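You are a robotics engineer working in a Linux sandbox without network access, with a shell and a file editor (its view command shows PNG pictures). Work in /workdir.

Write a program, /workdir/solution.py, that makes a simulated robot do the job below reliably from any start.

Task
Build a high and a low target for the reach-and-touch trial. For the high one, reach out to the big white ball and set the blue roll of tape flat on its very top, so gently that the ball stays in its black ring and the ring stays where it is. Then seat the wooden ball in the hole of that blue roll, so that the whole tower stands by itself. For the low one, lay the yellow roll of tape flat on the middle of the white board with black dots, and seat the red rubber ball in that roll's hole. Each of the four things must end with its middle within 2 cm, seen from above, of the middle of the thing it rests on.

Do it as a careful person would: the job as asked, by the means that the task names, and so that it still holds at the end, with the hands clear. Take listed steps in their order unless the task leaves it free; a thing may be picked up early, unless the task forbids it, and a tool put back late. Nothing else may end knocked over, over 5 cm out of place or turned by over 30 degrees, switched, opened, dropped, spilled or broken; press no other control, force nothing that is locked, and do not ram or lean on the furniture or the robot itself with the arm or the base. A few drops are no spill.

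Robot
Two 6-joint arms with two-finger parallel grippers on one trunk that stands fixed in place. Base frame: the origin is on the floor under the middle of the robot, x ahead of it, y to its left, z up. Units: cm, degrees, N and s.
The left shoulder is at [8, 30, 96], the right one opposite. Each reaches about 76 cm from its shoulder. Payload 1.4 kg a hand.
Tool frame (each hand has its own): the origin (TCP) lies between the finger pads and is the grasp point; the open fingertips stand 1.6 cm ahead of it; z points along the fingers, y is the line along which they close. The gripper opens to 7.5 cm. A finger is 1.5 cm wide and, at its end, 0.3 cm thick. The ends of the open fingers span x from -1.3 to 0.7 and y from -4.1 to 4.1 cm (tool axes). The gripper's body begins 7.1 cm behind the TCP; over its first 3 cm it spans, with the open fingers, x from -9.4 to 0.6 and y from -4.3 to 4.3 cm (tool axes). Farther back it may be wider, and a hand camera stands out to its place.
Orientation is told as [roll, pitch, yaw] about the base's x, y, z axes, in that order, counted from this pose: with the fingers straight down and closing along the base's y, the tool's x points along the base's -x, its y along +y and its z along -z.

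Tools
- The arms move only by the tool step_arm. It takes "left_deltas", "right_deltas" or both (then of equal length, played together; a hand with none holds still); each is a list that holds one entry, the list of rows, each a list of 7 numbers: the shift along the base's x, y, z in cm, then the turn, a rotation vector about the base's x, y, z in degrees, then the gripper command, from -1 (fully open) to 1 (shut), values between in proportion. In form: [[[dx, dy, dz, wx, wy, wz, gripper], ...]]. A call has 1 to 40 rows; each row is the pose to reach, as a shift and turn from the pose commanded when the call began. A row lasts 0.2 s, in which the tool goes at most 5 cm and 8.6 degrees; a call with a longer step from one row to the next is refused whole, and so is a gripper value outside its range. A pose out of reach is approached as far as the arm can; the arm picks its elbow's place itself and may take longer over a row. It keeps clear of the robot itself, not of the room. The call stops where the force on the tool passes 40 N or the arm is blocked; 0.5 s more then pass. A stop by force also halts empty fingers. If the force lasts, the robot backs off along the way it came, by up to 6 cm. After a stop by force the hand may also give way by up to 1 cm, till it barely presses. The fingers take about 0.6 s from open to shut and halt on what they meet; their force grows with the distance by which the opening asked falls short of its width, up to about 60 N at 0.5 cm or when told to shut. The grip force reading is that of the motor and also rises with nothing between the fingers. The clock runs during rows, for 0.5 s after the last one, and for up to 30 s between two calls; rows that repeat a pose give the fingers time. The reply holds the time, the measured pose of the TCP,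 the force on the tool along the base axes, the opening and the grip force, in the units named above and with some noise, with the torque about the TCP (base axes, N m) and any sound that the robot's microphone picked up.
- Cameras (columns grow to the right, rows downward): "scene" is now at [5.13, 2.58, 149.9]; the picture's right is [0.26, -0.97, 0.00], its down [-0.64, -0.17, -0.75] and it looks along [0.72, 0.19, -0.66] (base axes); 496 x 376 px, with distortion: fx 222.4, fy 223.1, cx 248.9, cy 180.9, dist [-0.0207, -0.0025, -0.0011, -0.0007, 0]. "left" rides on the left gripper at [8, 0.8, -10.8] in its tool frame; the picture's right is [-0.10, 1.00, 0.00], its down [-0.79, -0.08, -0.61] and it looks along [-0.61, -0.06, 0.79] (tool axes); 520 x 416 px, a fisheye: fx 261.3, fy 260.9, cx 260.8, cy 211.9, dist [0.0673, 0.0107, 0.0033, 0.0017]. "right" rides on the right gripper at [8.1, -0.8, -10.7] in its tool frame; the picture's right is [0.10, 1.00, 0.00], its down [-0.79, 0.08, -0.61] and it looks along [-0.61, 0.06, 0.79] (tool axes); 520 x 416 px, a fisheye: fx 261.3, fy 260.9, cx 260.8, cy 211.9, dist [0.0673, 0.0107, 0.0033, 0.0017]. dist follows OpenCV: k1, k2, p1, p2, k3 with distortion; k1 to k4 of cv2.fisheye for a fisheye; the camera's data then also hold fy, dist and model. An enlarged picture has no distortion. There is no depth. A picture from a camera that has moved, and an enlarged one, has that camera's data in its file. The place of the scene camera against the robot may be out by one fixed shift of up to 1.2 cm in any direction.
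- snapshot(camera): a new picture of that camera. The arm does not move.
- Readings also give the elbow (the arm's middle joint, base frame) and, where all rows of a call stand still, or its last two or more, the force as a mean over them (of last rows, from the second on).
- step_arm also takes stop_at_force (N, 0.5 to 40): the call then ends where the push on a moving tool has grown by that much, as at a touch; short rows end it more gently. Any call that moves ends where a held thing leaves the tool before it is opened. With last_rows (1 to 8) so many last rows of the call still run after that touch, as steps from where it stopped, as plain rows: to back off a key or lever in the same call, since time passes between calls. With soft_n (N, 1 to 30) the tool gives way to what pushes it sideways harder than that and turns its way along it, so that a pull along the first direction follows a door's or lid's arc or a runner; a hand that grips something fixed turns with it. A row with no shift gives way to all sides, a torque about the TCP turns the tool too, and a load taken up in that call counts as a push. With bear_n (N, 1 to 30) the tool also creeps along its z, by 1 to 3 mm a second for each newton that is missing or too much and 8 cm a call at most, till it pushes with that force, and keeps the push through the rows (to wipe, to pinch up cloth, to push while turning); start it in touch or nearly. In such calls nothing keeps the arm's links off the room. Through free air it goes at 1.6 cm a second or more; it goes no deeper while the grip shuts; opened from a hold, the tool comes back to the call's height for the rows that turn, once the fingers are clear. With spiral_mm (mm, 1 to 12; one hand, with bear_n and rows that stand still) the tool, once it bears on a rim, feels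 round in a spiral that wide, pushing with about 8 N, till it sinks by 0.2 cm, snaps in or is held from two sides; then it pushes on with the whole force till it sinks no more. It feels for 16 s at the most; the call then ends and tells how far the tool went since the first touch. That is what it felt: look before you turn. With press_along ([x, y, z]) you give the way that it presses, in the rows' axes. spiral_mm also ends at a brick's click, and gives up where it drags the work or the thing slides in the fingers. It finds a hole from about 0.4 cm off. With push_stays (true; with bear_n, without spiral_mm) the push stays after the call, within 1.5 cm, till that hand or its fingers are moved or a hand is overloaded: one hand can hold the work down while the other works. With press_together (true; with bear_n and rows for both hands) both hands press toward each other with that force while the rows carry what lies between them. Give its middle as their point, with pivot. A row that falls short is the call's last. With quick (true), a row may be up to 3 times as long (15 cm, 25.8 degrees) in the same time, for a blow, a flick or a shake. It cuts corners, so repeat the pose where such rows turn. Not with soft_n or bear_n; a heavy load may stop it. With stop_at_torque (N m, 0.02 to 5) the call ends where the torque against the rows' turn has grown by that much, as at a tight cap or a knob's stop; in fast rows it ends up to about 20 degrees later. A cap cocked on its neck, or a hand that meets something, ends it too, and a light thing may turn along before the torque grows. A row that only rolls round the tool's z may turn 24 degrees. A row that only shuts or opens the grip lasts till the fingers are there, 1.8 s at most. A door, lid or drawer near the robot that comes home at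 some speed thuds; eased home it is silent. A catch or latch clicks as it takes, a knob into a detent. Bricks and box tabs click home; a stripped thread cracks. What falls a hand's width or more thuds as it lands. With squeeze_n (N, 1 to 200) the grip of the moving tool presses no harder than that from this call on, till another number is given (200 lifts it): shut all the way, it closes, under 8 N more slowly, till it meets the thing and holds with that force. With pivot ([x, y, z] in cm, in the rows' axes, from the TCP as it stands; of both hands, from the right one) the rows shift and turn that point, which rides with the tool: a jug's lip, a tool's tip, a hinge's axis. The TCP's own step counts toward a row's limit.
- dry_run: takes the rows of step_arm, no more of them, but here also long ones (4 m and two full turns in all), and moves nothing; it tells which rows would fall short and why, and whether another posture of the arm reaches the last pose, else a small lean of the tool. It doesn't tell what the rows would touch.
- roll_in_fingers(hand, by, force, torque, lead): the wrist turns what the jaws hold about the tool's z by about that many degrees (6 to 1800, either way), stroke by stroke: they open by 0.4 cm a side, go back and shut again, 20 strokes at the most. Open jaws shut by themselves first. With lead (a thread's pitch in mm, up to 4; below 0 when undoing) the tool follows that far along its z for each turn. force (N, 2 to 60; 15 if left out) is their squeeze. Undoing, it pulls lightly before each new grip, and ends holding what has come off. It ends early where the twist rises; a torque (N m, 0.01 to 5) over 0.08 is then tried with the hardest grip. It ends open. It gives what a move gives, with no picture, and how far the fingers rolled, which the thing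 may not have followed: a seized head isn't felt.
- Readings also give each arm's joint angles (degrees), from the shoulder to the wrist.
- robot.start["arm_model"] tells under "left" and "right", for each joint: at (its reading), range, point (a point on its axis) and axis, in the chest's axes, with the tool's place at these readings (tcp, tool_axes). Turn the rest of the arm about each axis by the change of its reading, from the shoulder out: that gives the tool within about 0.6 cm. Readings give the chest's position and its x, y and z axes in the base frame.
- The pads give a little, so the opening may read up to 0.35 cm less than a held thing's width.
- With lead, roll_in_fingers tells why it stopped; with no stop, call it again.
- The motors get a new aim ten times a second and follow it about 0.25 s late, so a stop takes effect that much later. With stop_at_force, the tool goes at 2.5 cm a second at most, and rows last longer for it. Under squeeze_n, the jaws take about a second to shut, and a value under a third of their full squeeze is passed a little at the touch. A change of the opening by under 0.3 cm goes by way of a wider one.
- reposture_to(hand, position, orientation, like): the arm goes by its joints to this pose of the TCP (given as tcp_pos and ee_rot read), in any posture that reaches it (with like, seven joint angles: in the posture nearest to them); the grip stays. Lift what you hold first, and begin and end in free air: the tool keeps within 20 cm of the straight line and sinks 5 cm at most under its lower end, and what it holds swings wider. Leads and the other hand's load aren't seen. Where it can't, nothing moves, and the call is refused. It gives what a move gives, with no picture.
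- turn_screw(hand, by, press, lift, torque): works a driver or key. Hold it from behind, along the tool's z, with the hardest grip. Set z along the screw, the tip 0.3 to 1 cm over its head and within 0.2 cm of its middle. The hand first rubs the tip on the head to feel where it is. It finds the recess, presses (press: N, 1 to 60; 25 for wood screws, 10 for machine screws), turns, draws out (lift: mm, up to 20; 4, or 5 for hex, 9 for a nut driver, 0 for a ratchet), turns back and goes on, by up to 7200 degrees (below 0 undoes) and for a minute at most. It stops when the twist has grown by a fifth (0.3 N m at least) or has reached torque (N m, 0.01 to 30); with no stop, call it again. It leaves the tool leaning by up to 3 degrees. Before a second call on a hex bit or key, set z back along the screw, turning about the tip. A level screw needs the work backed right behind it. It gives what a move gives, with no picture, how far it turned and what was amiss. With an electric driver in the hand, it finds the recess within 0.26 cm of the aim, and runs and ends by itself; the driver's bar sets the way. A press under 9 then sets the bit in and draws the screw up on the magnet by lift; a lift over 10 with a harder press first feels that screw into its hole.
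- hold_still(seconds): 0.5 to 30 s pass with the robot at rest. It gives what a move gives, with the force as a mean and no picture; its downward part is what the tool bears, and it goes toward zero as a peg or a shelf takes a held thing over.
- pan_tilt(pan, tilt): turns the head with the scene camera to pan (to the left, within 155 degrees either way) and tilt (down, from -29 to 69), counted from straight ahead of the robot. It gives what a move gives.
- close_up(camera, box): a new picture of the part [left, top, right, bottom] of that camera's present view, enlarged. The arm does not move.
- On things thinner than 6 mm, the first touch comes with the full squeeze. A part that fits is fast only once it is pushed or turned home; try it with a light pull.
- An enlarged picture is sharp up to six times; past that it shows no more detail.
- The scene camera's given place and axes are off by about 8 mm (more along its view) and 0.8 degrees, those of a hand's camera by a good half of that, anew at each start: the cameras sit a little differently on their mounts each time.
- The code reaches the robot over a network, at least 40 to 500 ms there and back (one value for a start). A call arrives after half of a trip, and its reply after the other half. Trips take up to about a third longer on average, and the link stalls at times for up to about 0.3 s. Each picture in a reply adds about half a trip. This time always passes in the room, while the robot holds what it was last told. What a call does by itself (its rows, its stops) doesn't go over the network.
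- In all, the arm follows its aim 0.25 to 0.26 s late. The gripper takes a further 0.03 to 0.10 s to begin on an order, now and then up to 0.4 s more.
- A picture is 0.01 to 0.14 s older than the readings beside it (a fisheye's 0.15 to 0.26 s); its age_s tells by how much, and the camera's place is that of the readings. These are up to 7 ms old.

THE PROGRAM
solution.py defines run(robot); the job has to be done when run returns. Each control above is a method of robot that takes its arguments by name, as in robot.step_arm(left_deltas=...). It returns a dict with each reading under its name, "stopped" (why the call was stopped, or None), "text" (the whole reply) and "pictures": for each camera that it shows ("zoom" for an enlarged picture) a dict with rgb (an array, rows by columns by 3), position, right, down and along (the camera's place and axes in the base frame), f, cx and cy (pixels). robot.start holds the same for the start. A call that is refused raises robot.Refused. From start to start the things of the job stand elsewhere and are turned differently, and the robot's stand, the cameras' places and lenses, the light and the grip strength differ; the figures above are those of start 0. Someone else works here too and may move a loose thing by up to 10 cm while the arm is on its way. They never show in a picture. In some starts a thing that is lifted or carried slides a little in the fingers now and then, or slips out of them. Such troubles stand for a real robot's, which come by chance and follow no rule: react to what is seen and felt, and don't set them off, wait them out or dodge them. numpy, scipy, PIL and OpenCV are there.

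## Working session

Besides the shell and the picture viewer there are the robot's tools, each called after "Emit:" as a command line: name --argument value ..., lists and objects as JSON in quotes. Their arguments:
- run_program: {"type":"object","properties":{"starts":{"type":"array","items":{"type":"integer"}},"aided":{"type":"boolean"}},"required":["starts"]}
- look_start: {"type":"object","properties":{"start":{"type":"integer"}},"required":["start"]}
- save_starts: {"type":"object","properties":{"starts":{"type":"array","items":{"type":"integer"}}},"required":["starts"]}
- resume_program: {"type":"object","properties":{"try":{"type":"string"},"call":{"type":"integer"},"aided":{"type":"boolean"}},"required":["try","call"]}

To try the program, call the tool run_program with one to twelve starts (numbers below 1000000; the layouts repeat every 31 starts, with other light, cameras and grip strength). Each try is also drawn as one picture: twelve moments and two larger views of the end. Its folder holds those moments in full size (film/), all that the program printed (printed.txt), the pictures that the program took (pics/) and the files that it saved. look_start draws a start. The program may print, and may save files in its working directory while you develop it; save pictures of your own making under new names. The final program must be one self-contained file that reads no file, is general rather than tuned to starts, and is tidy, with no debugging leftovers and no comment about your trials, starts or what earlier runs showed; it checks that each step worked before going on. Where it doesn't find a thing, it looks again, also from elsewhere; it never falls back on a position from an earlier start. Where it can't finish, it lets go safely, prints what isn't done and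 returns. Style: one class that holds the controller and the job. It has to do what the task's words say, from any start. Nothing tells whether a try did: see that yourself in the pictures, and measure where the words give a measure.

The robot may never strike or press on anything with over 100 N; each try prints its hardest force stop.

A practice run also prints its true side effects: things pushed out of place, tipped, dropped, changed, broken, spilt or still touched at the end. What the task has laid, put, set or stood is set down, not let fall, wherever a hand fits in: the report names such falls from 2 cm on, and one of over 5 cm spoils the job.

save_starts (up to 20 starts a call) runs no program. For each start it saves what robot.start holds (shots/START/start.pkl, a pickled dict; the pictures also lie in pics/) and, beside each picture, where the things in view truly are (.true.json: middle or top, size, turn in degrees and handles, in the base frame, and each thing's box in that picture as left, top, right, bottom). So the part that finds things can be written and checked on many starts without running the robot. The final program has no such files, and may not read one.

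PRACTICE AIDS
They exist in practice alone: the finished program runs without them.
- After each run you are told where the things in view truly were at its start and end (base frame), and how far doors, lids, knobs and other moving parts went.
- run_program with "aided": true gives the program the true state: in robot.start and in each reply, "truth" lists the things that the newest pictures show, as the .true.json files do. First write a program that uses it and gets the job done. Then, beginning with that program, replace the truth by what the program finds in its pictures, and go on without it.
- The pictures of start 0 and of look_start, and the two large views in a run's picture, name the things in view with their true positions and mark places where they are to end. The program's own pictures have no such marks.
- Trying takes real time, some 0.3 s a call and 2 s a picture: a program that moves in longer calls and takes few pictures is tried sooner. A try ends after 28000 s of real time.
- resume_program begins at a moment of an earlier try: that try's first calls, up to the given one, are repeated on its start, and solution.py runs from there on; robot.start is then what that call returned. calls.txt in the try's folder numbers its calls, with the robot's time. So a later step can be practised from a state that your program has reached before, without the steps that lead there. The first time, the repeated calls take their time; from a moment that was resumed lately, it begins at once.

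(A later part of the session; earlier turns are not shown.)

```bash
cd /workdir && sed -n 420,800p dev/prog.py
```

```text
    return [np.vstack([v, v * [1, -1, 1]]) for v in (points, tangent, outward)]


def fit_mount(pic):
    """Place and axes of a hand camera in the tool frame, from the outline of the open fingers."""
    points, tangent, outward = finger_edges()
    eye, axes, dark = pic["position"], pic["axes"], -pic["img"].mean(2)
    normal = unit(project(pic, points + 0.01 * outward) - project(pic, points))
    side = np.arange(-1.2, 1.21, 0.1)
    shifts = np.stack(np.meshgrid(side, side, np.arange(-2.1, 2.11, 0.3)), -1).reshape(-1, 3)
    u, v = np.moveaxis(np.round(project(pic, points - (shifts @ axes.T)[:, None])).astype(int), 2, 0)
    down, right = np.gradient(-dark)
    score = np.clip(right[v, u] * normal[:, 0] + down[v, u] * normal[:, 1], -1, 4).mean(1)

    def moved(x):
        return eye + (points - eye - axes @ x[:3]) @ axes @ turn(x[3:]) @ axes.T

    x, _, hit = fit_outline(pic, dark, lambda x0: (moved, tangent, outward), [*shifts[score.argmax()], 0, 0, 0],
                            np.array([0.4, 0.4, 0.8, 0.3, 0.3, 0.3]), (3, 2, 2), step=1.5)
    return dict(position=eye + axes @ x[:3], axes=axes @ turn(x[3:])), hit


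# The plan of the table: cells of CELL cm, the first of them at CORNER.
CELL, CORNER, CELLS = 0.25, np.array([15.0, -60.0]), (360, 460)
APPARATUS_HEIGHT, SHADOW = 6.5, 1.25


def cell_of(points):
    """Column and row of the plan under the points."""
    return np.clip((points[..., :2] - CORNER) / CELL, 0, np.subtract(CELLS, 1))[..., ::-1]


def disc(radius):
    return cv2.getStructuringElement(cv2.MORPH_ELLIPSE, (2 * int(radius / CELL) + 1,) * 2)


def near_edges(ground, grey, inner):
    """Outward normals and offsets of the long straight edges that lie between the robot and all inner points."""
    fall = -np.dstack(np.gradient(cv2.GaussianBlur(np.log(grey + 10), (0, 0), 1.2))) / CELL
    steep = np.linalg.norm(fall, axis=2)
    ahead = CELL * unit(fall)
    crest = (steep >= sample(steep, cell_of(ground + ahead))) & (steep >= sample(steep, cell_of(ground - ahead)))
    crest &= (steep > 0.04) & (cv2.erode(grey, disc(2)) > 0) & (ground[..., 0] < inner[:, 0].max())
    points, ways = ground[crest], unit(fall[crest])
    while True:
        runs = []
        for heading in np.radians(np.arange(110, 250.1, 0.5)):
            normal = np.array([np.cos(heading), np.sin(heading)])
            along = np.sort(points[np.abs(ways @ normal) > 0.96] @ normal)
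            offsets = (inner @ normal).max() + np.arange(0.5, 40, 0.1)
            count = np.searchsorted(along, offsets + CELL) - np.searchsorted(along, offsets - CELL)
            runs.append((CELL * count.max(), normal, offsets[count.argmax()]))
        length, normal, offset = max(runs, key=lambda run: run[0])
        if length < 22:
            return
        yield normal, offset
        within = points @ normal < offset - 1
        points, ways = points[within], ways[within]


def table_plan(pic, level, things):
    """Maps of the distance inward from the table's near edges, and from the apparatus that stands on it."""
    ground = np.dstack([np.moveaxis(np.indices(CELLS), 0, 2) * CELL + CORNER, np.full(CELLS, level)])
    grey = sample(pic["img"].mean(2), project(pic, ground))
    inward = np.full(CELLS, 50.0)
    for normal, offset in near_edges(ground[..., :2], grey, np.array([fit["centre"][:2] for fit in things.values()])):
        inward = np.minimum(inward, offset - ground[..., :2] @ normal)
    covered = np.zeros(CELLS, np.uint8)
    for name, fit in things.items():
        points = extent(name, fit, pic["position"])
        spots = np.vstack([points, on_level(pic, project(pic, points), level)])
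        cv2.fillConvexPoly(covered, cv2.convexHull(cell_of(spots).astype(np.int32)), 1)
    shade = cv2.GaussianBlur(np.log(cv2.morphologyEx(grey, cv2.MORPH_OPEN, disc(0.75)) + 10), (0, 0), 1.2)
    even = (np.hypot(*np.gradient(shade)) < 0.08 * CELL) & (grey > 0) & (inward > 0)
    even = cv2.morphologyEx(even.astype(np.uint8), cv2.MORPH_OPEN, disc(0.75))
    count, labels = cv2.connectedComponents(even & (1 - covered), connectivity=4)
    around = (cv2.dilate(covered, disc(3)) > covered) & (labels > 0)
    free = covered | (inward < 0)
    for label in np.flatnonzero(np.bincount(labels[around], minlength=count) * CELL ** 2 > 12):
        if abs(np.median(shade[around & (labels == label)]) - np.median(shade[around])) < 0.15:
            free[labels == label] = 1
    fixed = cv2.morphologyEx(1 - cv2.dilate(free, disc(0.5)), cv2.MORPH_OPEN, np.ones_like(disc(4)))
    return inward, CELL * cv2.distanceTransform(1 - cv2.erode(fixed, disc(SHADOW)), cv2.DIST_L2, 5)


# The arm: its links in cm, the wrist's middle in the tool frame, and for each joint (swing, shoulder,
# elbow's bend, wrist's pitch, yaw and roll) the range used and the lag that friction causes, in degrees.
CRANK, UPPER, FORE, NECK, KINK = 2.0, 26.4, 25.22, 7.4, 13.76
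WRIST = np.array([-4.3, 0.0, -16.67])
DOWN = np.diag([-1.0, 1.0, -1.0])
LOW, HIGH = np.array([-100, -80, 18, -86, -80, -114]), np.array([100, 112, 155, 86, 80, 114])
DRAG = np.array([0.15, 0.7, 0.4, 0.3, 0.2, 0.2])

# Spheres (middle in the tool frame, radius) that fill the open fingers, and the rest of the hand.
FINGER_SPHERES = np.array([[x, side * y, z, r] for side in (1, -1) for x, y, z, r in (
    (0, 3.8, 1.1, 0.4), (0.3, 3.9, -0.3, 0.45), (-1.4, 3.9, -0.2, 0.45), (0.2, 4.1, -1.8, 0.55),
    (-2.8, 4.2, -2.4, 0.6), (0, 4.6, -3.5, 0.8), (-4.5, 4.6, -4, 0.9), (-0.2, 5.2, -5.2, 1), (-0.6, 5.5, -7.5, 1.3))])
BODY_SPHERES = np.array([[x, side * y, z, r] for side in (1, -1) for x, y, z, r in (
    (-3.5, 5.2, -5.5, 1), (-6.5, 5.2, -5.6, 1), (-4.3, 5.5, -7.5, 1.3), (-8.2, 5.5, -7.5, 1.3), (-1.3, 2.2, -9, 2),
    (-7.4, 2.2, -9, 2), (-4.3, 1, -13, 3.2), (-4.3, 1, -18, 3.5), (2.5, 0.5, -12, 1.4), (5.5, 0.5, -12, 1.4),
    (8.5, 0.8, -11.4, 2))])
FINGERTIP, BALL_IN_HAND = np.array([0.6, 0.0, 1.5]), np.array([-0.1, 0.0, 0.3])

# The job in its order: what rests on what, how far above it, and how far aside at most. The blue roll gets
# little slack because it tilts as it leaves the top of the white ball.
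RESTS_ON = {"blue roll": "white ball", "wooden ball": "blue roll", "yellow roll": "board", "red ball": "yellow roll"}
RISE = {"blue roll": 5.65, "wooden ball": 2.76, "yellow roll": 0.95, "red ball": 3.41}
SEAT_SLACK = {"blue roll": 0.42, "wooden ball": 1.6, "yellow roll": 1.5, "red ball": 1.6}
ABOVE_TABLE = {"wooden ball": 2.5, "red ball": 3.0, "blue roll": 0.95, "yellow roll": 0.95, "white ball": 5.2,
               "board": 0.6}
BENCH = np.array([55.0, 0.0, 0.0])
ON_EDGE = ring(UP, 12)[:6]
HEAD_VIEWS = ((-3, 52), (18, 48), (-24, 48), (0, 64))

# The fingers' force in N, and the room in cm that a travelling hand keeps until it has met with something.
SQUEEZE, BERTH = 22, 3

# Variances of a hand's turn (degrees) and place (cm) against the map before its camera has seen anything.
FIRST_DOUBT = np.diag([25.0] * 3 + [4.0] * 3)

# Stages of a descent: the height above its end, and the slack there sideways and in height.
PICK_STAGES = ((2.8, (0.35, 0.8)), (0, (0.3, 0.25)))
PLACE_STAGES = ((2.8, (0.5, 0.8)), (1.3, (0.15, 0.7)), (0.14, (0.27, 0.27)))


def hand_axes(yaw, tilt):
    """The tool's axes with the fingers raised by tilt from straight down, toward the heading yaw."""
    return turn(np.multiply(UP, yaw)) @ turn([0, -tilt, 0]) @ DOWN


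TILTS = np.arange(0, 86, 5)
GRIPS = np.array([[hand_axes(yaw, tilt) for tilt in TILTS] for yaw in np.arange(-112.5, 113, 7.5)])


def joints_for(tcp, axes):
    """Joint angles for poses of the tool, counted from the arm's foot."""
    wrist = np.reshape(tcp + axes @ WRIST, (-1, 3))
    swing = np.degrees(np.arctan2(wrist[:, 1], wrist[:, 0]))
    pitch, yaw, roll = Rotation.from_matrix(
        turn(np.outer(-swing, UP)) @ axes.reshape(-1, 3, 3) @ DOWN).as_euler("YXZ").T
    out, up = np.hypot(wrist[:, 0], wrist[:, 1]) - CRANK + NECK * np.sin(pitch), wrist[:, 2] + NECK * np.cos(pitch)
    bend = np.arccos(np.clip((out ** 2 + up ** 2 - UPPER ** 2 - FORE ** 2) / (2 * UPPER * FORE), -1, 1))
    shoulder = np.arctan2(out, up) - np.arctan2(FORE * np.sin(bend), UPPER + FORE * np.cos(bend))
    rest = np.degrees([shoulder, bend, pitch + np.radians(180 - KINK) - shoulder - bend, yaw, roll])
    return np.c_[swing, rest.T].reshape(*np.shape(tcp)[:-1], 6)


def poses_at(joints):
    """Places and axes of the tool for rows of joint angles."""
    swing, shoulder, bend, pitch, yaw, roll = np.radians(joints).T
    fore = shoulder + bend
    pitch = pitch + fore - np.radians(180 - KINK)
    out = CRANK + UPPER * np.sin(shoulder) + FORE * np.sin(fore) - NECK * np.sin(pitch)
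    up = UPPER * np.cos(shoulder) + FORE * np.cos(fore) - NECK * np.cos(pitch)
    wrist = Rotation.from_euler("YXZ", np.c_[pitch, yaw, roll]).as_matrix()
    axes = turn(np.outer(np.degrees(swing), UP)) @ wrist @ DOWN
    return np.c_[out * np.cos(swing), out * np.sin(swing), up] - axes @ WRIST, axes


def short_steps(path, longest):
    """The rows of joint angles after the first, with more put in wherever the tool would step too far."""
    tcp, axes = poses_at(path)
    shifts, turns = np.diff(tcp, axis=0), turn_of(axes[1:] @ np.swapaxes(axes[:-1], 1, 2))
    counts = np.maximum(np.linalg.norm(shifts, axis=1) / longest, np.linalg.norm(turns, axis=1) / 6).astype(int)
    return np.vstack([np.linspace(a, b, count + 2)[1:] for a, b, count in zip(path, path[1:], counts)])


def grip_point(name, centre, axes):
    """Where the TCP is when it grips the thing: a ball at its middle, a roll with the tips just above its foot."""
    if "ball" in name:
        return centre - axes @ BALL_IN_HAND
    return centre - 0.5 * np.cross(axes[..., 1], UP) + UP * (0.4 - ROLL_HALF - axes @ FINGERTIP)


def misfit(off, slack):
    """An offset as a share of the slack, sideways or in height, whichever is more."""
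    return max(flat(off) / slack[0], abs(off[2]) / slack[1])


def way_in(point, axes):
    """The TCP's stations toward a point: where it looks from, where it hovers, and the point."""
    back = np.clip(-9 * axes[..., 2, :1] - 3.3, 1.2, 5)
    return point + 6 * UP - back * np.cross(axes[..., 1], UP), point + 2.8 * UP, point


def lean_of(axis):
    """Degrees by which a roll with this axis is off lying flat."""
    return np.degrees(np.arccos(np.minimum(np.abs(axis[..., 2]), 1)))


class TargetBuilder:
    """Stacks the rolls and balls. All places are kept in the frame of the head camera's map of the table."""

    def __init__(self, robot):
        self.robot, self.reading = robot, robot.start
        self.things, self.fallen, self.failed_poses = {}, set(), []
        self.head_skew, self.level = np.eye(3), None
        self.inward = self.from_apparatus = None
        self.arms = [self.new_arm(side) for side in ("left", "right")]

    def new_arm(self, side):
        """An arm's state. skew and shift take its readings into the map; load is what it holds, in the tool frame."""
        points = self.robot.start["arm_model"][side]["point"]
        arm = SimpleNamespace(side=side, foot=np.add(self.reading["chest position"], [*points[0][:2], points[1][2]]),
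                              skew=np.eye(3), shift=np.zeros(3), doubt=FIRST_DOUBT, play=np.zeros(6),
                              grip=-1.0, held=None, load=None, mount_hit=0.6, berth=BERTH)
        arm.aim = self.joints(arm)
        arm.bound_for = tcp, axes = self.pose(arm)
        pic = prepare(self.robot.start["pictures"][side])
        arm.mount = arm.given_mount = dict(position=(pic["position"] - tcp) @ axes, axes=axes.T @ pic["axes"])
        return arm

    # Moving

    def pose(self, arm):
        axes = Rotation.from_euler("xyz", self.reading[arm.side + "_ee_rot"], degrees=True).as_matrix() @ DOWN
        return self.reading[arm.side + "_tcp_pos"] + arm.shift, axes @ arm.skew

    def joints(self, arm, *pose):
        tcp, axes = pose or self.pose(arm)
        return joints_for(tcp - arm.shift - arm.foot, axes @ arm.skew.T)

    def opening(self, arm):
        return self.reading[arm.side + "_grip_width"]

    def give_up(self, arm, reason):
        """Raises, and notes the pose that the arm was bound for, so that the next plan takes another."""
        self.failed_poses.append(arm.bound_for)
        raise RuntimeError(reason)

    def send(self, arm, aims, grips, **options):
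        """Plays rows of joint aims and gripper commands, and raises if the arm was stopped or has lost its load."""
        tcp, axes = poses_at([arm.aim, *aims])
        rows = np.c_[tcp[1:] - tcp[0], turn_of(axes[1:] @ axes[0].T), np.broadcast_to(grips, len(aims))]
        try:
            self.reading = self.robot.step_arm(**{arm.side + "_deltas": [rows.tolist()]}, **options)
        except self.robot.Refused as refusal:
            raise RuntimeError(f"a move was refused: {refusal}") from refusal
        arm.aim, stopped = aims[-1], self.reading["stopped"]
        if stopped or "out of reach" in self.reading["text"]:
            arm.aim, arm.play = self.joints(arm), np.zeros(6)
        if arm.held and self.opening(arm) < 2 * RADIUS[arm.held] - 1.5:
            name, arm.held = arm.held, None
            self.fallen.add(name)
            raise RuntimeError(f"the {name} slipped out of the fingers")
        if stopped:
            arm.berth = 2 * BERTH
            self.give_up(arm, f"the {arm.side} arm was stopped: {stopped}")

    def drive(self, arm, path, **options):
        """Follows rows of joint angles, aiming each joint ahead by what its friction holds it back."""
        last = self.joints(arm)
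        sag = np.clip(arm.aim - last - arm.play * DRAG, -1.2, 1.2)
        stride = min(1, 0.08 + np.abs(path[-1] - last).max() / 45)
        arm.doubt = arm.doubt + stride ** 2 * np.eye(6)
        aims = [arm.aim]
        for joints in [*path, path[-1], path[-1]]:
            arm.play, last = np.clip(arm.play + (joints - last) / 0.1, -1, 1), joints
            aims.append(joints + sag + arm.play * DRAG)
        aims = short_steps(aims, 4.5)
        for i in range(0, len(aims), 40):
            self.send(arm, aims[i:i + 40], arm.grip, **options)

    def line(self, arm, poses, pace):
        """Rows of joint angles from here through the poses, easing in and out, at most pace cm a row."""
        rows = []
        for (p0, r0), (p1, r1) in zip([self.pose(arm), *poses], poses):
            twist = turn_of(r1 @ r0.T)
            count = int(1.6 * max(np.linalg.norm(p1 - p0), np.linalg.norm(twist) / 2) / pace) + 1
            share = (1 - np.cos(np.linspace(0, np.pi, count + 1)[1:, None])) / 2
            rows.append(self.joints(arm, p0 + share * (p1 - p0), turn(share * twist) @ r0))
        return np.clip(np.vstack(rows), LOW, HIGH)

    def reach(self, arm, tcp, axes):
        """Goes slowly and straight to a near pose."""
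        self.drive(arm, self.line(arm, [(tcp, axes)], 0.6))

    def travel(self, arm, tcp, axes):
        """Goes to a far pose by the lowest way that leaves room around the hand, slower where there is less."""
        start, start_axes = self.pose(arm)
        ways = [[(tcp, axes)]]
        for height in np.arange(min(start[2], tcp[2]) + 2, self.level + 26, 2):
            first, second = (np.array([*p[:2], max(p[2], height)]) for p in (start, tcp))
            ways.append([(first, start_axes), (second, axes), (tcp, axes)])

        def room(path):
            places, turns = poses_at(path)
            return self.room(places + arm.foot + arm.shift, turns @ arm.skew, {arm.held}, RADIUS.get(arm.held, 0))

        best = min((self.line(arm, way, 1.4 if arm.held else 2.8) for way in ways),
                   key=lambda path: len(path) + 5 * np.sum(np.maximum(arm.berth - room(path), 0) ** 2))
        self.drive(arm, short_steps([self.joints(arm), *best], np.maximum(room(best) / 3, 1)))

    def rise(self, arm, height):
        """Lifts the hand by the shoulder alone, which no other joint's limit can turn aside."""
        lift = np.degrees(height / flat(self.pose(arm)[0] - arm.foot))
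        self.drive(arm, self.joints(arm) - np.outer([0.25, 0.75, 1], [0, lift, 0, 0, 0, 0]))

    def resting_pose(self, arm):
        """Beside the work, out of the head camera's way, with the hand's camera toward the table."""
        outward = np.sign(arm.foot[1])
        return arm.foot + arm.shift + [29, 14 * outward, 7], hand_axes(-35 * outward, 45) @ arm.skew

    def set_grip(self, arm, values, **options):
        """Moves the fingers. The lead against friction is taken back first, or the hand would creep on meanwhile."""
        aim, grips = arm.aim - arm.play * DRAG, [arm.grip, *values]
        arm.play, arm.grip = np.zeros(6), values[-1]
        self.send(arm, [aim] * len(grips), grips, **options)

    def release(self, arm):
        arm.held = None
        self.set_grip(arm, [*np.linspace(max(-1, 0.9 - self.opening(arm) / 3.75), -1, 3), -1.0])

    # Seeing

    def spot(self, pic, name, known, within=np.inf, doubt=0.02):
        """Finds a thing on the table, near where it is known to be, and marks it as covering what is behind."""
        def likely(centre, slack):
            error = slack ** 2 * (1 + doubt * np.linalg.norm(centre - pic["position"]))
            raised = centre[2] - self.level - ABOVE_TABLE[name]
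            return (-error < raised < 12 * (name in RESTS_ON) + error and flat(centre - BENCH) < 45 + error
                    and (known is None or np.linalg.norm(centre - known["centre"]) < within + error))

        if name == "board":
            return find_board(pic)
        fit = find(pic, name, likely, known, [UP, *ON_EDGE])
        if fit:
            hide(pic, extent(name, fit, pic["position"]))
        return fit

    def head_picture(self, whole=None, middle=None, share=None):
        """The head camera's picture, or that share of the whole one around a pixel, enlarged."""
        if whole is None:
            pic = prepare(self.robot.snapshot(camera="scene")["pictures"]["scene"])
        else:
            size = np.array(whole["hidden"].shape[::-1])
            corner = np.clip(middle - share * size / 2, 0, (1 - share) * size)
            box = [int(round(v)) for v in (*corner, *(corner + share * size))]
            pic = prepare(self.robot.close_up(camera="scene", box=box)["pictures"]["zoom"])
        head = (whole or pic)["axes"]
        return dict(pic, axes=head @ self.head_skew @ head.T @ pic["axes"])

    def head_views(self):
        """For one turn of the head after another: the whole picture, and its middle enlarged."""
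        for pan, tilt in HEAD_VIEWS:
            self.reading = self.robot.pan_tilt(pan=pan, tilt=tilt)
            whole = self.head_picture()
            yield whole, self.head_picture(whole, np.array([whole["cx"], whole["cy"]]), 0.62)

    def find_level(self):
        """Takes the table's height and the way up from the board."""
        for whole, wide in self.head_views():
            for lead in self.leads(wide, "board", None):
                pic = self.head_picture(whole, project(whole, lead), 1 / 6)
                board = find_board(pic)
                if board and not framed(pic, extent("board", board, pic["position"])):
                    board = find_board(self.head_picture(whole, project(whole, board["centre"]), 1 / 6))
                if board:
                    levelling = turn(np.degrees(np.cross(board["axis"], UP)))
                    centre = whole["position"] + levelling @ (board["centre"] - whole["position"])
                    self.head_skew = whole["axes"].T @ levelling @ whole["axes"]
                    self.level = centre[2] - ABOVE_TABLE["board"]
                    return
        raise RuntimeError("the board is nowhere to be seen")

    def leads(self, wide, name, known):
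        """Points at which a closer look may show the thing."""
        if known:
            yield known["centre"]
        if name == "board":
            yield from wide["position"] + rays(wide, list(dotted_places(wide)))
        else:
            fit = self.spot(wide, name, None)
            if fit:
                yield fit["centre"]

    def settle(self, pic):
        """Slides each thing along the line of sight onto what it stands on, if it is about at that height."""
        for name in (name for name in reversed(ABOVE_TABLE) if name in self.things):
            fit = self.things[name]
            pixel = project(pic, fit["centre"])
```

```bash
cd /workdir && sed -n 800,1167p dev/prog.py
```

```text
            pixel = project(pic, fit["centre"])
            if RESTS_ON.get(name) in self.things:
                seated = on_level(pic, pixel, self.seat(name)[2])[0]
                if flat(seated - self.seat(name)) < 2 and abs(seated - fit["centre"])[2] < 2.2:
                    fit["centre"] = seated
                    continue
            lying = on_level(pic, pixel, self.level + ABOVE_TABLE[name])[0]
            if -2 < (fit["centre"] - lying)[2] < (0.4 if name in RESTS_ON else 2):
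                fit["centre"] = lying

    def survey(self):
        """Maps all things anew with the head camera; the hands' cameras look for what it misses."""
        former, self.things = self.things, {}
        for whole, wide in self.head_views():
            for wanted in ABOVE_TABLE:
                leads = self.leads(wide, wanted, former.get(wanted))
                while wanted not in self.things and (lead := next(leads, None)) is not None:
                    pic = self.head_picture(whole, project(whole, lead), 1 / 6)
                    for name in ABOVE_TABLE:
                        fit = self.spot(pic, name, self.things.get(name, former.get(name)))
                        if fit and name not in self.things and framed(pic, extent(name, fit, pic["position"])):
                            self.things[name] = fit
            self.settle(whole)
            if len(self.things) == len(ABOVE_TABLE):
                return
        for arm in self.arms:
            self.look(arm)

    def survey_at_rest(self):
        """Surveys again for as long as something is not where it was last seen or left."""
        for _ in range(8):
            former = self.things
            self.survey()
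            if all(name in former and np.linalg.norm(fit["centre"] - former[name]["centre"]) < 1
                   for name, fit in self.things.items()):
                return
            self.reading = self.robot.hold_still(seconds=2)

    def look(self, arm, focus=None):
        """Measures the load and the things around with the hand's camera. Tells whether it saw the focus."""
        tcp, axes = self.pose(arm)
        if (tcp + axes @ arm.mount["position"])[2] < self.level - 0.2:
            return False  # The table's edge is in the way.
        pic = prepare(self.robot.snapshot(camera=arm.side)["pictures"][arm.side])
        if arm.mount_hit < 0.85 and self.opening(arm) > 7.4:
            mount, hit = fit_mount(dict(pic, **arm.given_mount))
            if hit > arm.mount_hit:
                arm.mount, arm.mount_hit = mount, hit
        if arm.held:
            pic.update(arm.mount)
            arm.load = find(pic, arm.held, lambda centre, slack: np.linalg.norm(centre) < 3 * slack,
                            arm.load, [arm.load["axis"]]) or arm.load
            hide(pic, extent(arm.held, arm.load, pic["position"]))
        pic.update(position=tcp + axes @ arm.mount["position"], axes=axes @ arm.mount["axes"])
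        between = [name for name, fit in self.things.items() if np.linalg.norm(fit["centre"] - tcp) < 2.5]
        seen = {name: self.spot(pic, name, self.things[name], 11, 0.1) for name in between if name != arm.held}
        finger = np.vstack([FINGER, FINGER_ROOT]) - [0, (7.5 - self.opening(arm)) / 2, 0]
        for side in (1, -1):
            hide(pic, tcp + finger * [1, side, 1] @ axes.T)
        for name in ABOVE_TABLE:
            if name != arm.held and name not in seen:
                seen[name] = self.spot(pic, name, self.things.get(name), 11, 0.1)
        least_hit = dict.fromkeys(seen, 0.5)
        if seen.get(focus):
            least_hit[focus] = 0.3 if np.linalg.norm(seen[focus]["centre"] - self.things[focus]["centre"]) < 3 else 0.7
        seen = {name: fit for name, fit in seen.items() if fit and fit.get("hit", 1) > least_hit[name]}
        strays = self.register(arm, pic, seen)
        new_tcp, new_axes = self.pose(arm)
        swing = new_axes @ axes.T
        for name, fit in seen.items():
            near = np.linalg.norm(fit["centre"] - pic["position"]) < 35 or name not in self.things
            if name == focus or (name in strays and near and fit.get("hit", 1) > 0.75):
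                moved = {key: swing @ fit[key] for key in ("axis", "length") if key in fit}
                if "ball" in name:
                    moved["axis"] = UP
                self.things[name] = dict(moved, centre=new_tcp + swing @ (fit["centre"] - tcp))
        return focus in seen

    def register(self, arm, pic, seen):
        """Corrects the arm's skew and shift by where it sees the mapped things. Returns those that don't fit."""
        tcp, axes = self.pose(arm)
        sights = []
        for name, fit in seen.items():
            if name in self.things:
                way = fit["centre"] - pic["position"]
                far = np.linalg.norm(way)
                depth = way * far / pic["f"] / RADIUS.get(name, 6) * 0.35 / fit.get("hit", 1) ** 2
                sights.append((name, self.things[name]["centre"] - fit["centre"],
                               np.c_[np.radians(np.cross(np.eye(3), fit["centre"] - tcp)).T, np.eye(3)],
                               (0.15 + 0.004 * far) ** 2 * np.eye(3) + np.outer(depth, depth)))
        if "board" in seen:
            normal = seen["board"]["axis"]
            sights.append((None, UP - normal, np.c_[np.radians(np.cross(np.eye(3), normal)).T, np.zeros((3, 3))],
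                           1e-4 * np.eye(3)))

        def update(chosen, doubt, penalty):
            sure = np.linalg.inv(doubt) + sum(h.T @ np.linalg.solve(noise, h) for _, _, h, noise in chosen)
            pull = sum((h.T @ np.linalg.solve(noise, miss) for _, miss, h, noise in chosen), np.zeros(6))
            change = np.linalg.solve(sure, pull)
            rest = sum(miss @ np.linalg.solve(noise, miss) for _, miss, _, noise in chosen) - pull @ change
            return rest + penalty - 20 * len(chosen), change, np.linalg.inv(sure), [sight[0] for sight in chosen]

        updates = [update(chosen, *belief) for belief in ((arm.doubt, 0), (FIRST_DOUBT, 25))
                   for count in range(len(sights) + 1) for chosen in combinations(sights, count)]
        _, change, arm.doubt, fitting = min(updates, key=lambda candidate: candidate[0])
        arm.skew, arm.shift = arm.skew @ turn(change[:3] @ axes), arm.shift + change[3:]
        return set(seen) - set(fitting)

    def calibrate(self, arm):
        """Shows the hand's camera the board and the things around it from near by, to learn where the hand truly is."""
        yaw, board = -30 * np.sign(arm.foot[1]), self.things["board"]["centre"]
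        for back in (8, 4):
            self.travel(arm, board + turn(UP * yaw) @ [-back, 0, 13], hand_axes(yaw, 30))
            if self.look(arm, "board"):
                return

    # Planning

    def room(self, tcp, axes, ignored, load=0):
        """Least distance from the hand at these poses to the table, the apparatus and the things."""
        spheres = np.vstack([BODY_SPHERES, FINGER_SPHERES, [0, 0, 0, load]])
        points = tcp[..., None, :] + spheres[:, :3] @ np.swapaxes(axes, -1, -2)
        cells, height = cell_of(points), points[..., 2] - self.level
        gaps = np.hypot(sample(self.from_apparatus, cells), np.maximum(height - APPARATUS_HEIGHT, 0))
        to_table = np.hypot(np.minimum(sample(self.inward, cells), 0), np.maximum(height, 0))
        gaps = np.where(np.arange(len(spheres)) < len(BODY_SPHERES), np.minimum(gaps, to_table), gaps)
        for name in set(self.things) - {"board", *ignored}:
            way = points - self.things[name]["centre"]
            if "ball" in name:
                gaps = np.minimum(gaps, np.linalg.norm(way, axis=-1) - RADIUS[name])
            else:
                gaps = np.minimum(gaps, np.maximum(np.hypot(way[..., 0], way[..., 1]) - RADIUS[name],
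                                                   way[..., 2] - ROLL_HALF))
        return (gaps - spheres[:, 3]).min(-1)

    def effort(self, arm, name, centre):
        """How awkward each of the GRIPS is for taking or leaving the thing there; infinite where it can't be done."""
        stack = {name} | {other for other, fit in self.things.items() if flat(fit["centre"] - centre) < 2.5}
        cost = ((TILTS - 30) / 30) ** 2 + sum(2 * np.exp(-5 * np.sum((GRIPS - axes) ** 2, axis=(2, 3)))
                                              for tcp, axes in self.failed_poses if flat(tcp - centre) < 3)
        for tcp in way_in(grip_point(name, centre, GRIPS), GRIPS):
            joints = self.joints(arm, tcp, GRIPS)
            spare, room = np.minimum(joints - LOW, HIGH - joints).min(-1), self.room(tcp, GRIPS, stack)
            cost = (cost + np.where((spare < 2) | (room < 0.3), np.inf, 0) + (np.maximum(22 - spare, 0) / 12) ** 2
                    + np.maximum(2.5 - room, 0) ** 2 + (joints[..., 4] / 70) ** 2 + (joints[..., 5] / 100) ** 2)
        return cost

    def spare_spots(self, name):
        """Free places on the near part of the table, the nearest to the thing first."""
        spots = np.mgrid[20:80:2.0, -50:50:2.0, 0:1].reshape(3, -1).T + UP * (self.level + ABOVE_TABLE[name])
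        free = (sample(self.inward, cell_of(spots)) > 5.5) & (sample(self.from_apparatus, cell_of(spots)) > 6)
        free &= spots[:, 0] < max(fit["centre"][0] for fit in self.things.values()) - 8
        for other in set(self.things) - {name}:
            away = np.linalg.norm((spots - self.things[other]["centre"])[:, :2], axis=1)
            free &= away > RADIUS[name] + RADIUS.get(other, 8) + 2.5
        return sorted(spots[free], key=lambda spot: flat(spot - self.things[name]["centre"]))[:50]

    def route(self, name, goal):
        """The arm and grip for a thing, and the spare spot to take it to if it can't go straight to the goal."""
        def efforts(centre):
            return np.array([self.effort(arm, name, centre) for arm in self.arms])

        def leg(take, leave):
            return take + leave.min(axis=(1, 2) if "ball" in name else 1, keepdims=True)

        axis = self.things[name]["axis"]
        here = efforts(self.things[name]["centre"]) + (np.degrees(GRIPS[..., 1] @ axis) / 4) ** 2
        if lean_of(axis) > 20:
            goal = None
        there = np.zeros_like(here) if goal is None else efforts(goal)
        options = [(leg(here, there) + (np.inf if goal is None else 0), None)]
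        if options[0][0].min() > 10:
            for spot in self.spare_spots(name):
                between = efforts(spot)
                options.append((leg(here, between) + leg(between, there).min() + 2, spot))
        cost, spot = min(options, key=lambda option: option[0].min())
        if np.isinf(cost.min()):
            raise RuntimeError(f"no hand can move the {name}")
        side, *grip = np.unravel_index(cost.argmin(), cost.shape)
        return self.arms[side], GRIPS[tuple(grip)], spot

    # The job

    def seat(self, name):
        """Where the thing's middle belongs."""
        base = self.things[RESTS_ON[name]]
        return base["centre"] + RISE[name] * base["axis"] * np.sign(base["axis"][2])

    def rests(self, name, share=1.0):
        """Whether the thing lies on its seat, within that share of its slack."""
        if not {name, RESTS_ON.get(name)} <= set(self.things):
            return False
        off = self.things[name]["centre"] - self.seat(name)
        return misfit(off, (share * SEAT_SLACK[name], 0.9)) < 1 and lean_of(self.things[name]["axis"]) < 20

    def home_in(self, arm, focus, target, axes, stages, turn_slack=4):
        """Brings the TCP down by stages onto target(), which each picture corrects.

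        Returns False if a new plan is needed: the focus has moved or is lost from sight, or the load has turned.
        """
        planned, load = target(), arm.load
        arm.bound_for = planned, axes

        def outdated():
            turned = arm.held and angle(arm.load["axis"], load["axis"]) > turn_slack
            return turned or np.linalg.norm(target() - planned) > 2

        outlook = way_in(planned, axes)[0]
        for station in (outlook, outlook + 5 * UP, outlook + 6 * (UP - np.cross(axes[:, 1], UP))):
            self.travel(arm, station, axes)
            if self.look(arm, focus) or not focus:
                break
        else:
            self.give_up(arm, f"the {arm.side} hand does not see the {focus}")
        if outdated():
            return False
        if station is not outlook:
            self.travel(arm, outlook, axes)
        # On a slight slant the shoulder keeps turning one way, so that its friction does not change sides.
        slant = UP - 0.2 * unit((planned - arm.foot) * [1, 1, 0])
        for top, slack in stages:
            for height in top * 0.85 ** np.arange(4):
                self.reach(arm, target() + height * slant, axes)
                seen = self.look(arm, focus)
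                if outdated() or (arm.held and focus in RADIUS and not seen and top > 1):
                    return False
                off = target() + height * slant - self.pose(arm)[0]
                if misfit(off, slack) < 1:
                    break
            if misfit(off, np.add(slack, 0.35 if focus else 1.4)) > 1:
                self.give_up(arm, f"the {arm.side} hand does not get to its aim")
        return True

    def back_out(self, arm):
        tcp, axes = self.pose(arm)
        self.drive(arm, self.line(arm, [(station, axes) for station in way_in(tcp, axes)[1::-1]], 0.9))

    def pick(self, arm, name, axes):
        """Grips and lifts the thing. Returns False if it turns out to lie elsewhere."""
        def target():
            """The TCP's place, 1 cm deeper on a roll that stands on its edge."""
            return grip_point(name, self.things[name]["centre"], axes) - flat(self.things[name]["axis"]) ** 2 * UP

        if not self.home_in(arm, name, target, axes, PICK_STAGES):
            return False
        tcp, axes = self.pose(arm)
        self.set_grip(arm, [1.0] * 4, squeeze_n=SQUEEZE)
        if abs(self.opening(arm) - 2 * RADIUS[name] + 0.25) > 0.6:
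            self.release(arm)
            self.give_up(arm, f"the fingers missed the {name}")
        thing, between_fingers = self.things[name], axes * [1, 0, 1]
        arm.load = dict(centre=(thing["centre"] - tcp) @ between_fingers, axis=unit(thing["axis"] @ between_fingers))
        arm.held = name
        self.back_out(arm)
        self.look(arm)
        return True

    def place(self, arm, spot=None):
        """Sets the load on its seat, or on a spot of the table, and lets go."""
        name = arm.held

        def goal():
            return self.seat(name) if spot is None else spot

        def target():
            """The TCP's place, raised so that no fingertip, and no edge of a leaning roll, presses on what is below."""
            if "roll" in name:
                lift = RADIUS[name] * np.sin(np.radians(max(lean_of(axes @ arm.load["axis"]) - 3, 0)))
            else:
                gap = RISE[name] - ROLL_HALF + (axes @ (FINGERTIP - arm.load["centre"]))[2]
                lift = max(0.15, 0.45 - gap) if spot is None else 0
            return goal() + lift * UP - axes @ arm.load["centre"]

        for turn_slack in (4, 4, 6, 8, 10, 12):
            lean = lean_of(GRIPS @ arm.load["axis"]) * ("roll" in name)
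            cost = self.effort(arm, name, goal()) + (lean / 2.5) ** 2
            grip = np.unravel_index(cost.argmin(), cost.shape)
            if np.isinf(cost[grip]) or (spot is None and lean[grip] > 12):
                break
            axes = GRIPS[grip]
            if self.home_in(arm, RESTS_ON[name] if spot is None else None, target, axes, PLACE_STAGES, turn_slack):
                self.things[name] = dict(centre=goal(), axis=UP)
                self.fallen.discard(name)
                self.release(arm)
                self.back_out(arm)
                return
        raise RuntimeError(f"the {name} can't be set down there as it is held")

    def transfer(self, name, to_seat):
        """Takes a thing toward its seat, or out of the way."""
        for _ in range(3):
            arm, axes, spot = self.route(name, self.seat(name) if to_seat else None)
            self.clear_hands(but=arm)
            if self.pick(arm, name, axes):
                self.place(arm, spot)
                return

    def attempt(self, step, *arguments, **options):
        """Runs a step and reports its failure instead of raising it, so that the hands can still be cleared."""
        try:
            step(*arguments, **options)
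        except Exception as trouble:
            print(f"Trouble: {trouble}.")

    def put_back(self, arm):
        """Sets the load down where it came from, else on a spare spot, else on whatever lies below it."""
        for spot in [self.things[arm.held]["centre"], *self.spare_spots(arm.held)[::10]]:
            if arm.held:
                self.attempt(self.place, arm, spot)
        if arm.held:
            tcp, axes = self.pose(arm)
            path = self.line(arm, [(np.array([*tcp[:2], self.level + ABOVE_TABLE[arm.held]]), axes)], 1.2)
            self.attempt(self.drive, arm, path, stop_at_force=15)
            self.release(arm)

    def withdraw(self, arm):
        if arm.held:
            self.put_back(arm)
        self.rise(arm, 2)
        arm.grip = -1.0
        self.travel(arm, *self.resting_pose(arm))

    def clear_hands(self, but=None):
        """Puts down what is still held and takes the hands to their resting poses."""
        for arm in self.arms:
            for _ in range(3):
                if arm is not but and np.linalg.norm(self.pose(arm)[0] - self.resting_pose(arm)[0]) > 4:
                    self.attempt(self.withdraw, arm)

    def next_move(self, tries):
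        """The first thing in the job's order that has to move, and whether to its seat; None when nothing is left."""
        for roll, ball in (("blue roll", "wooden ball"), ("yellow roll", "red ball")):
            loaded = self.rests(ball)
            if roll in self.fallen or not self.rests(roll, (0.95 if loaded else 0.55) + 0.06 * tries[roll]):
                if {roll, RESTS_ON[roll]} <= set(self.things) and max(tries[roll], tries[ball]) < 8:
                    return (ball, False) if loaded else (roll, True)
            elif (ball in self.fallen or not loaded) and ball in self.things and tries[ball] < 8:
                return ball, True
        return None

    def build(self):
        for arm in self.arms:
            tcp, _ = self.pose(arm)
            self.drive(arm, self.line(arm, [(tcp + 12 * UP, hand_axes(0, 10)), self.resting_pose(arm)], 2.8))
        self.find_level()
        self.survey()
        self.inward, self.from_apparatus = table_plan(next(self.head_views())[1], self.level, self.things)
        for arm in self.arms:
            if "board" in self.things:
                self.clear_hands(but=arm)
                self.attempt(self.calibrate, arm)
        tries = dict.fromkeys(RESTS_ON, 0)
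        while move := self.next_move(tries):
            tries[move[0]] += 1
            self.attempt(self.transfer, *move)
            self.clear_hands()
            self.survey_at_rest()

    def run(self):
        self.attempt(self.build)
        self.clear_hands()
        for name, base in RESTS_ON.items():
            if not self.rests(name, 1.25):
                print(f"Not done: the {name} does not rest on the middle of the {base}.")


def run(robot):
    TargetBuilder(robot).run()
```

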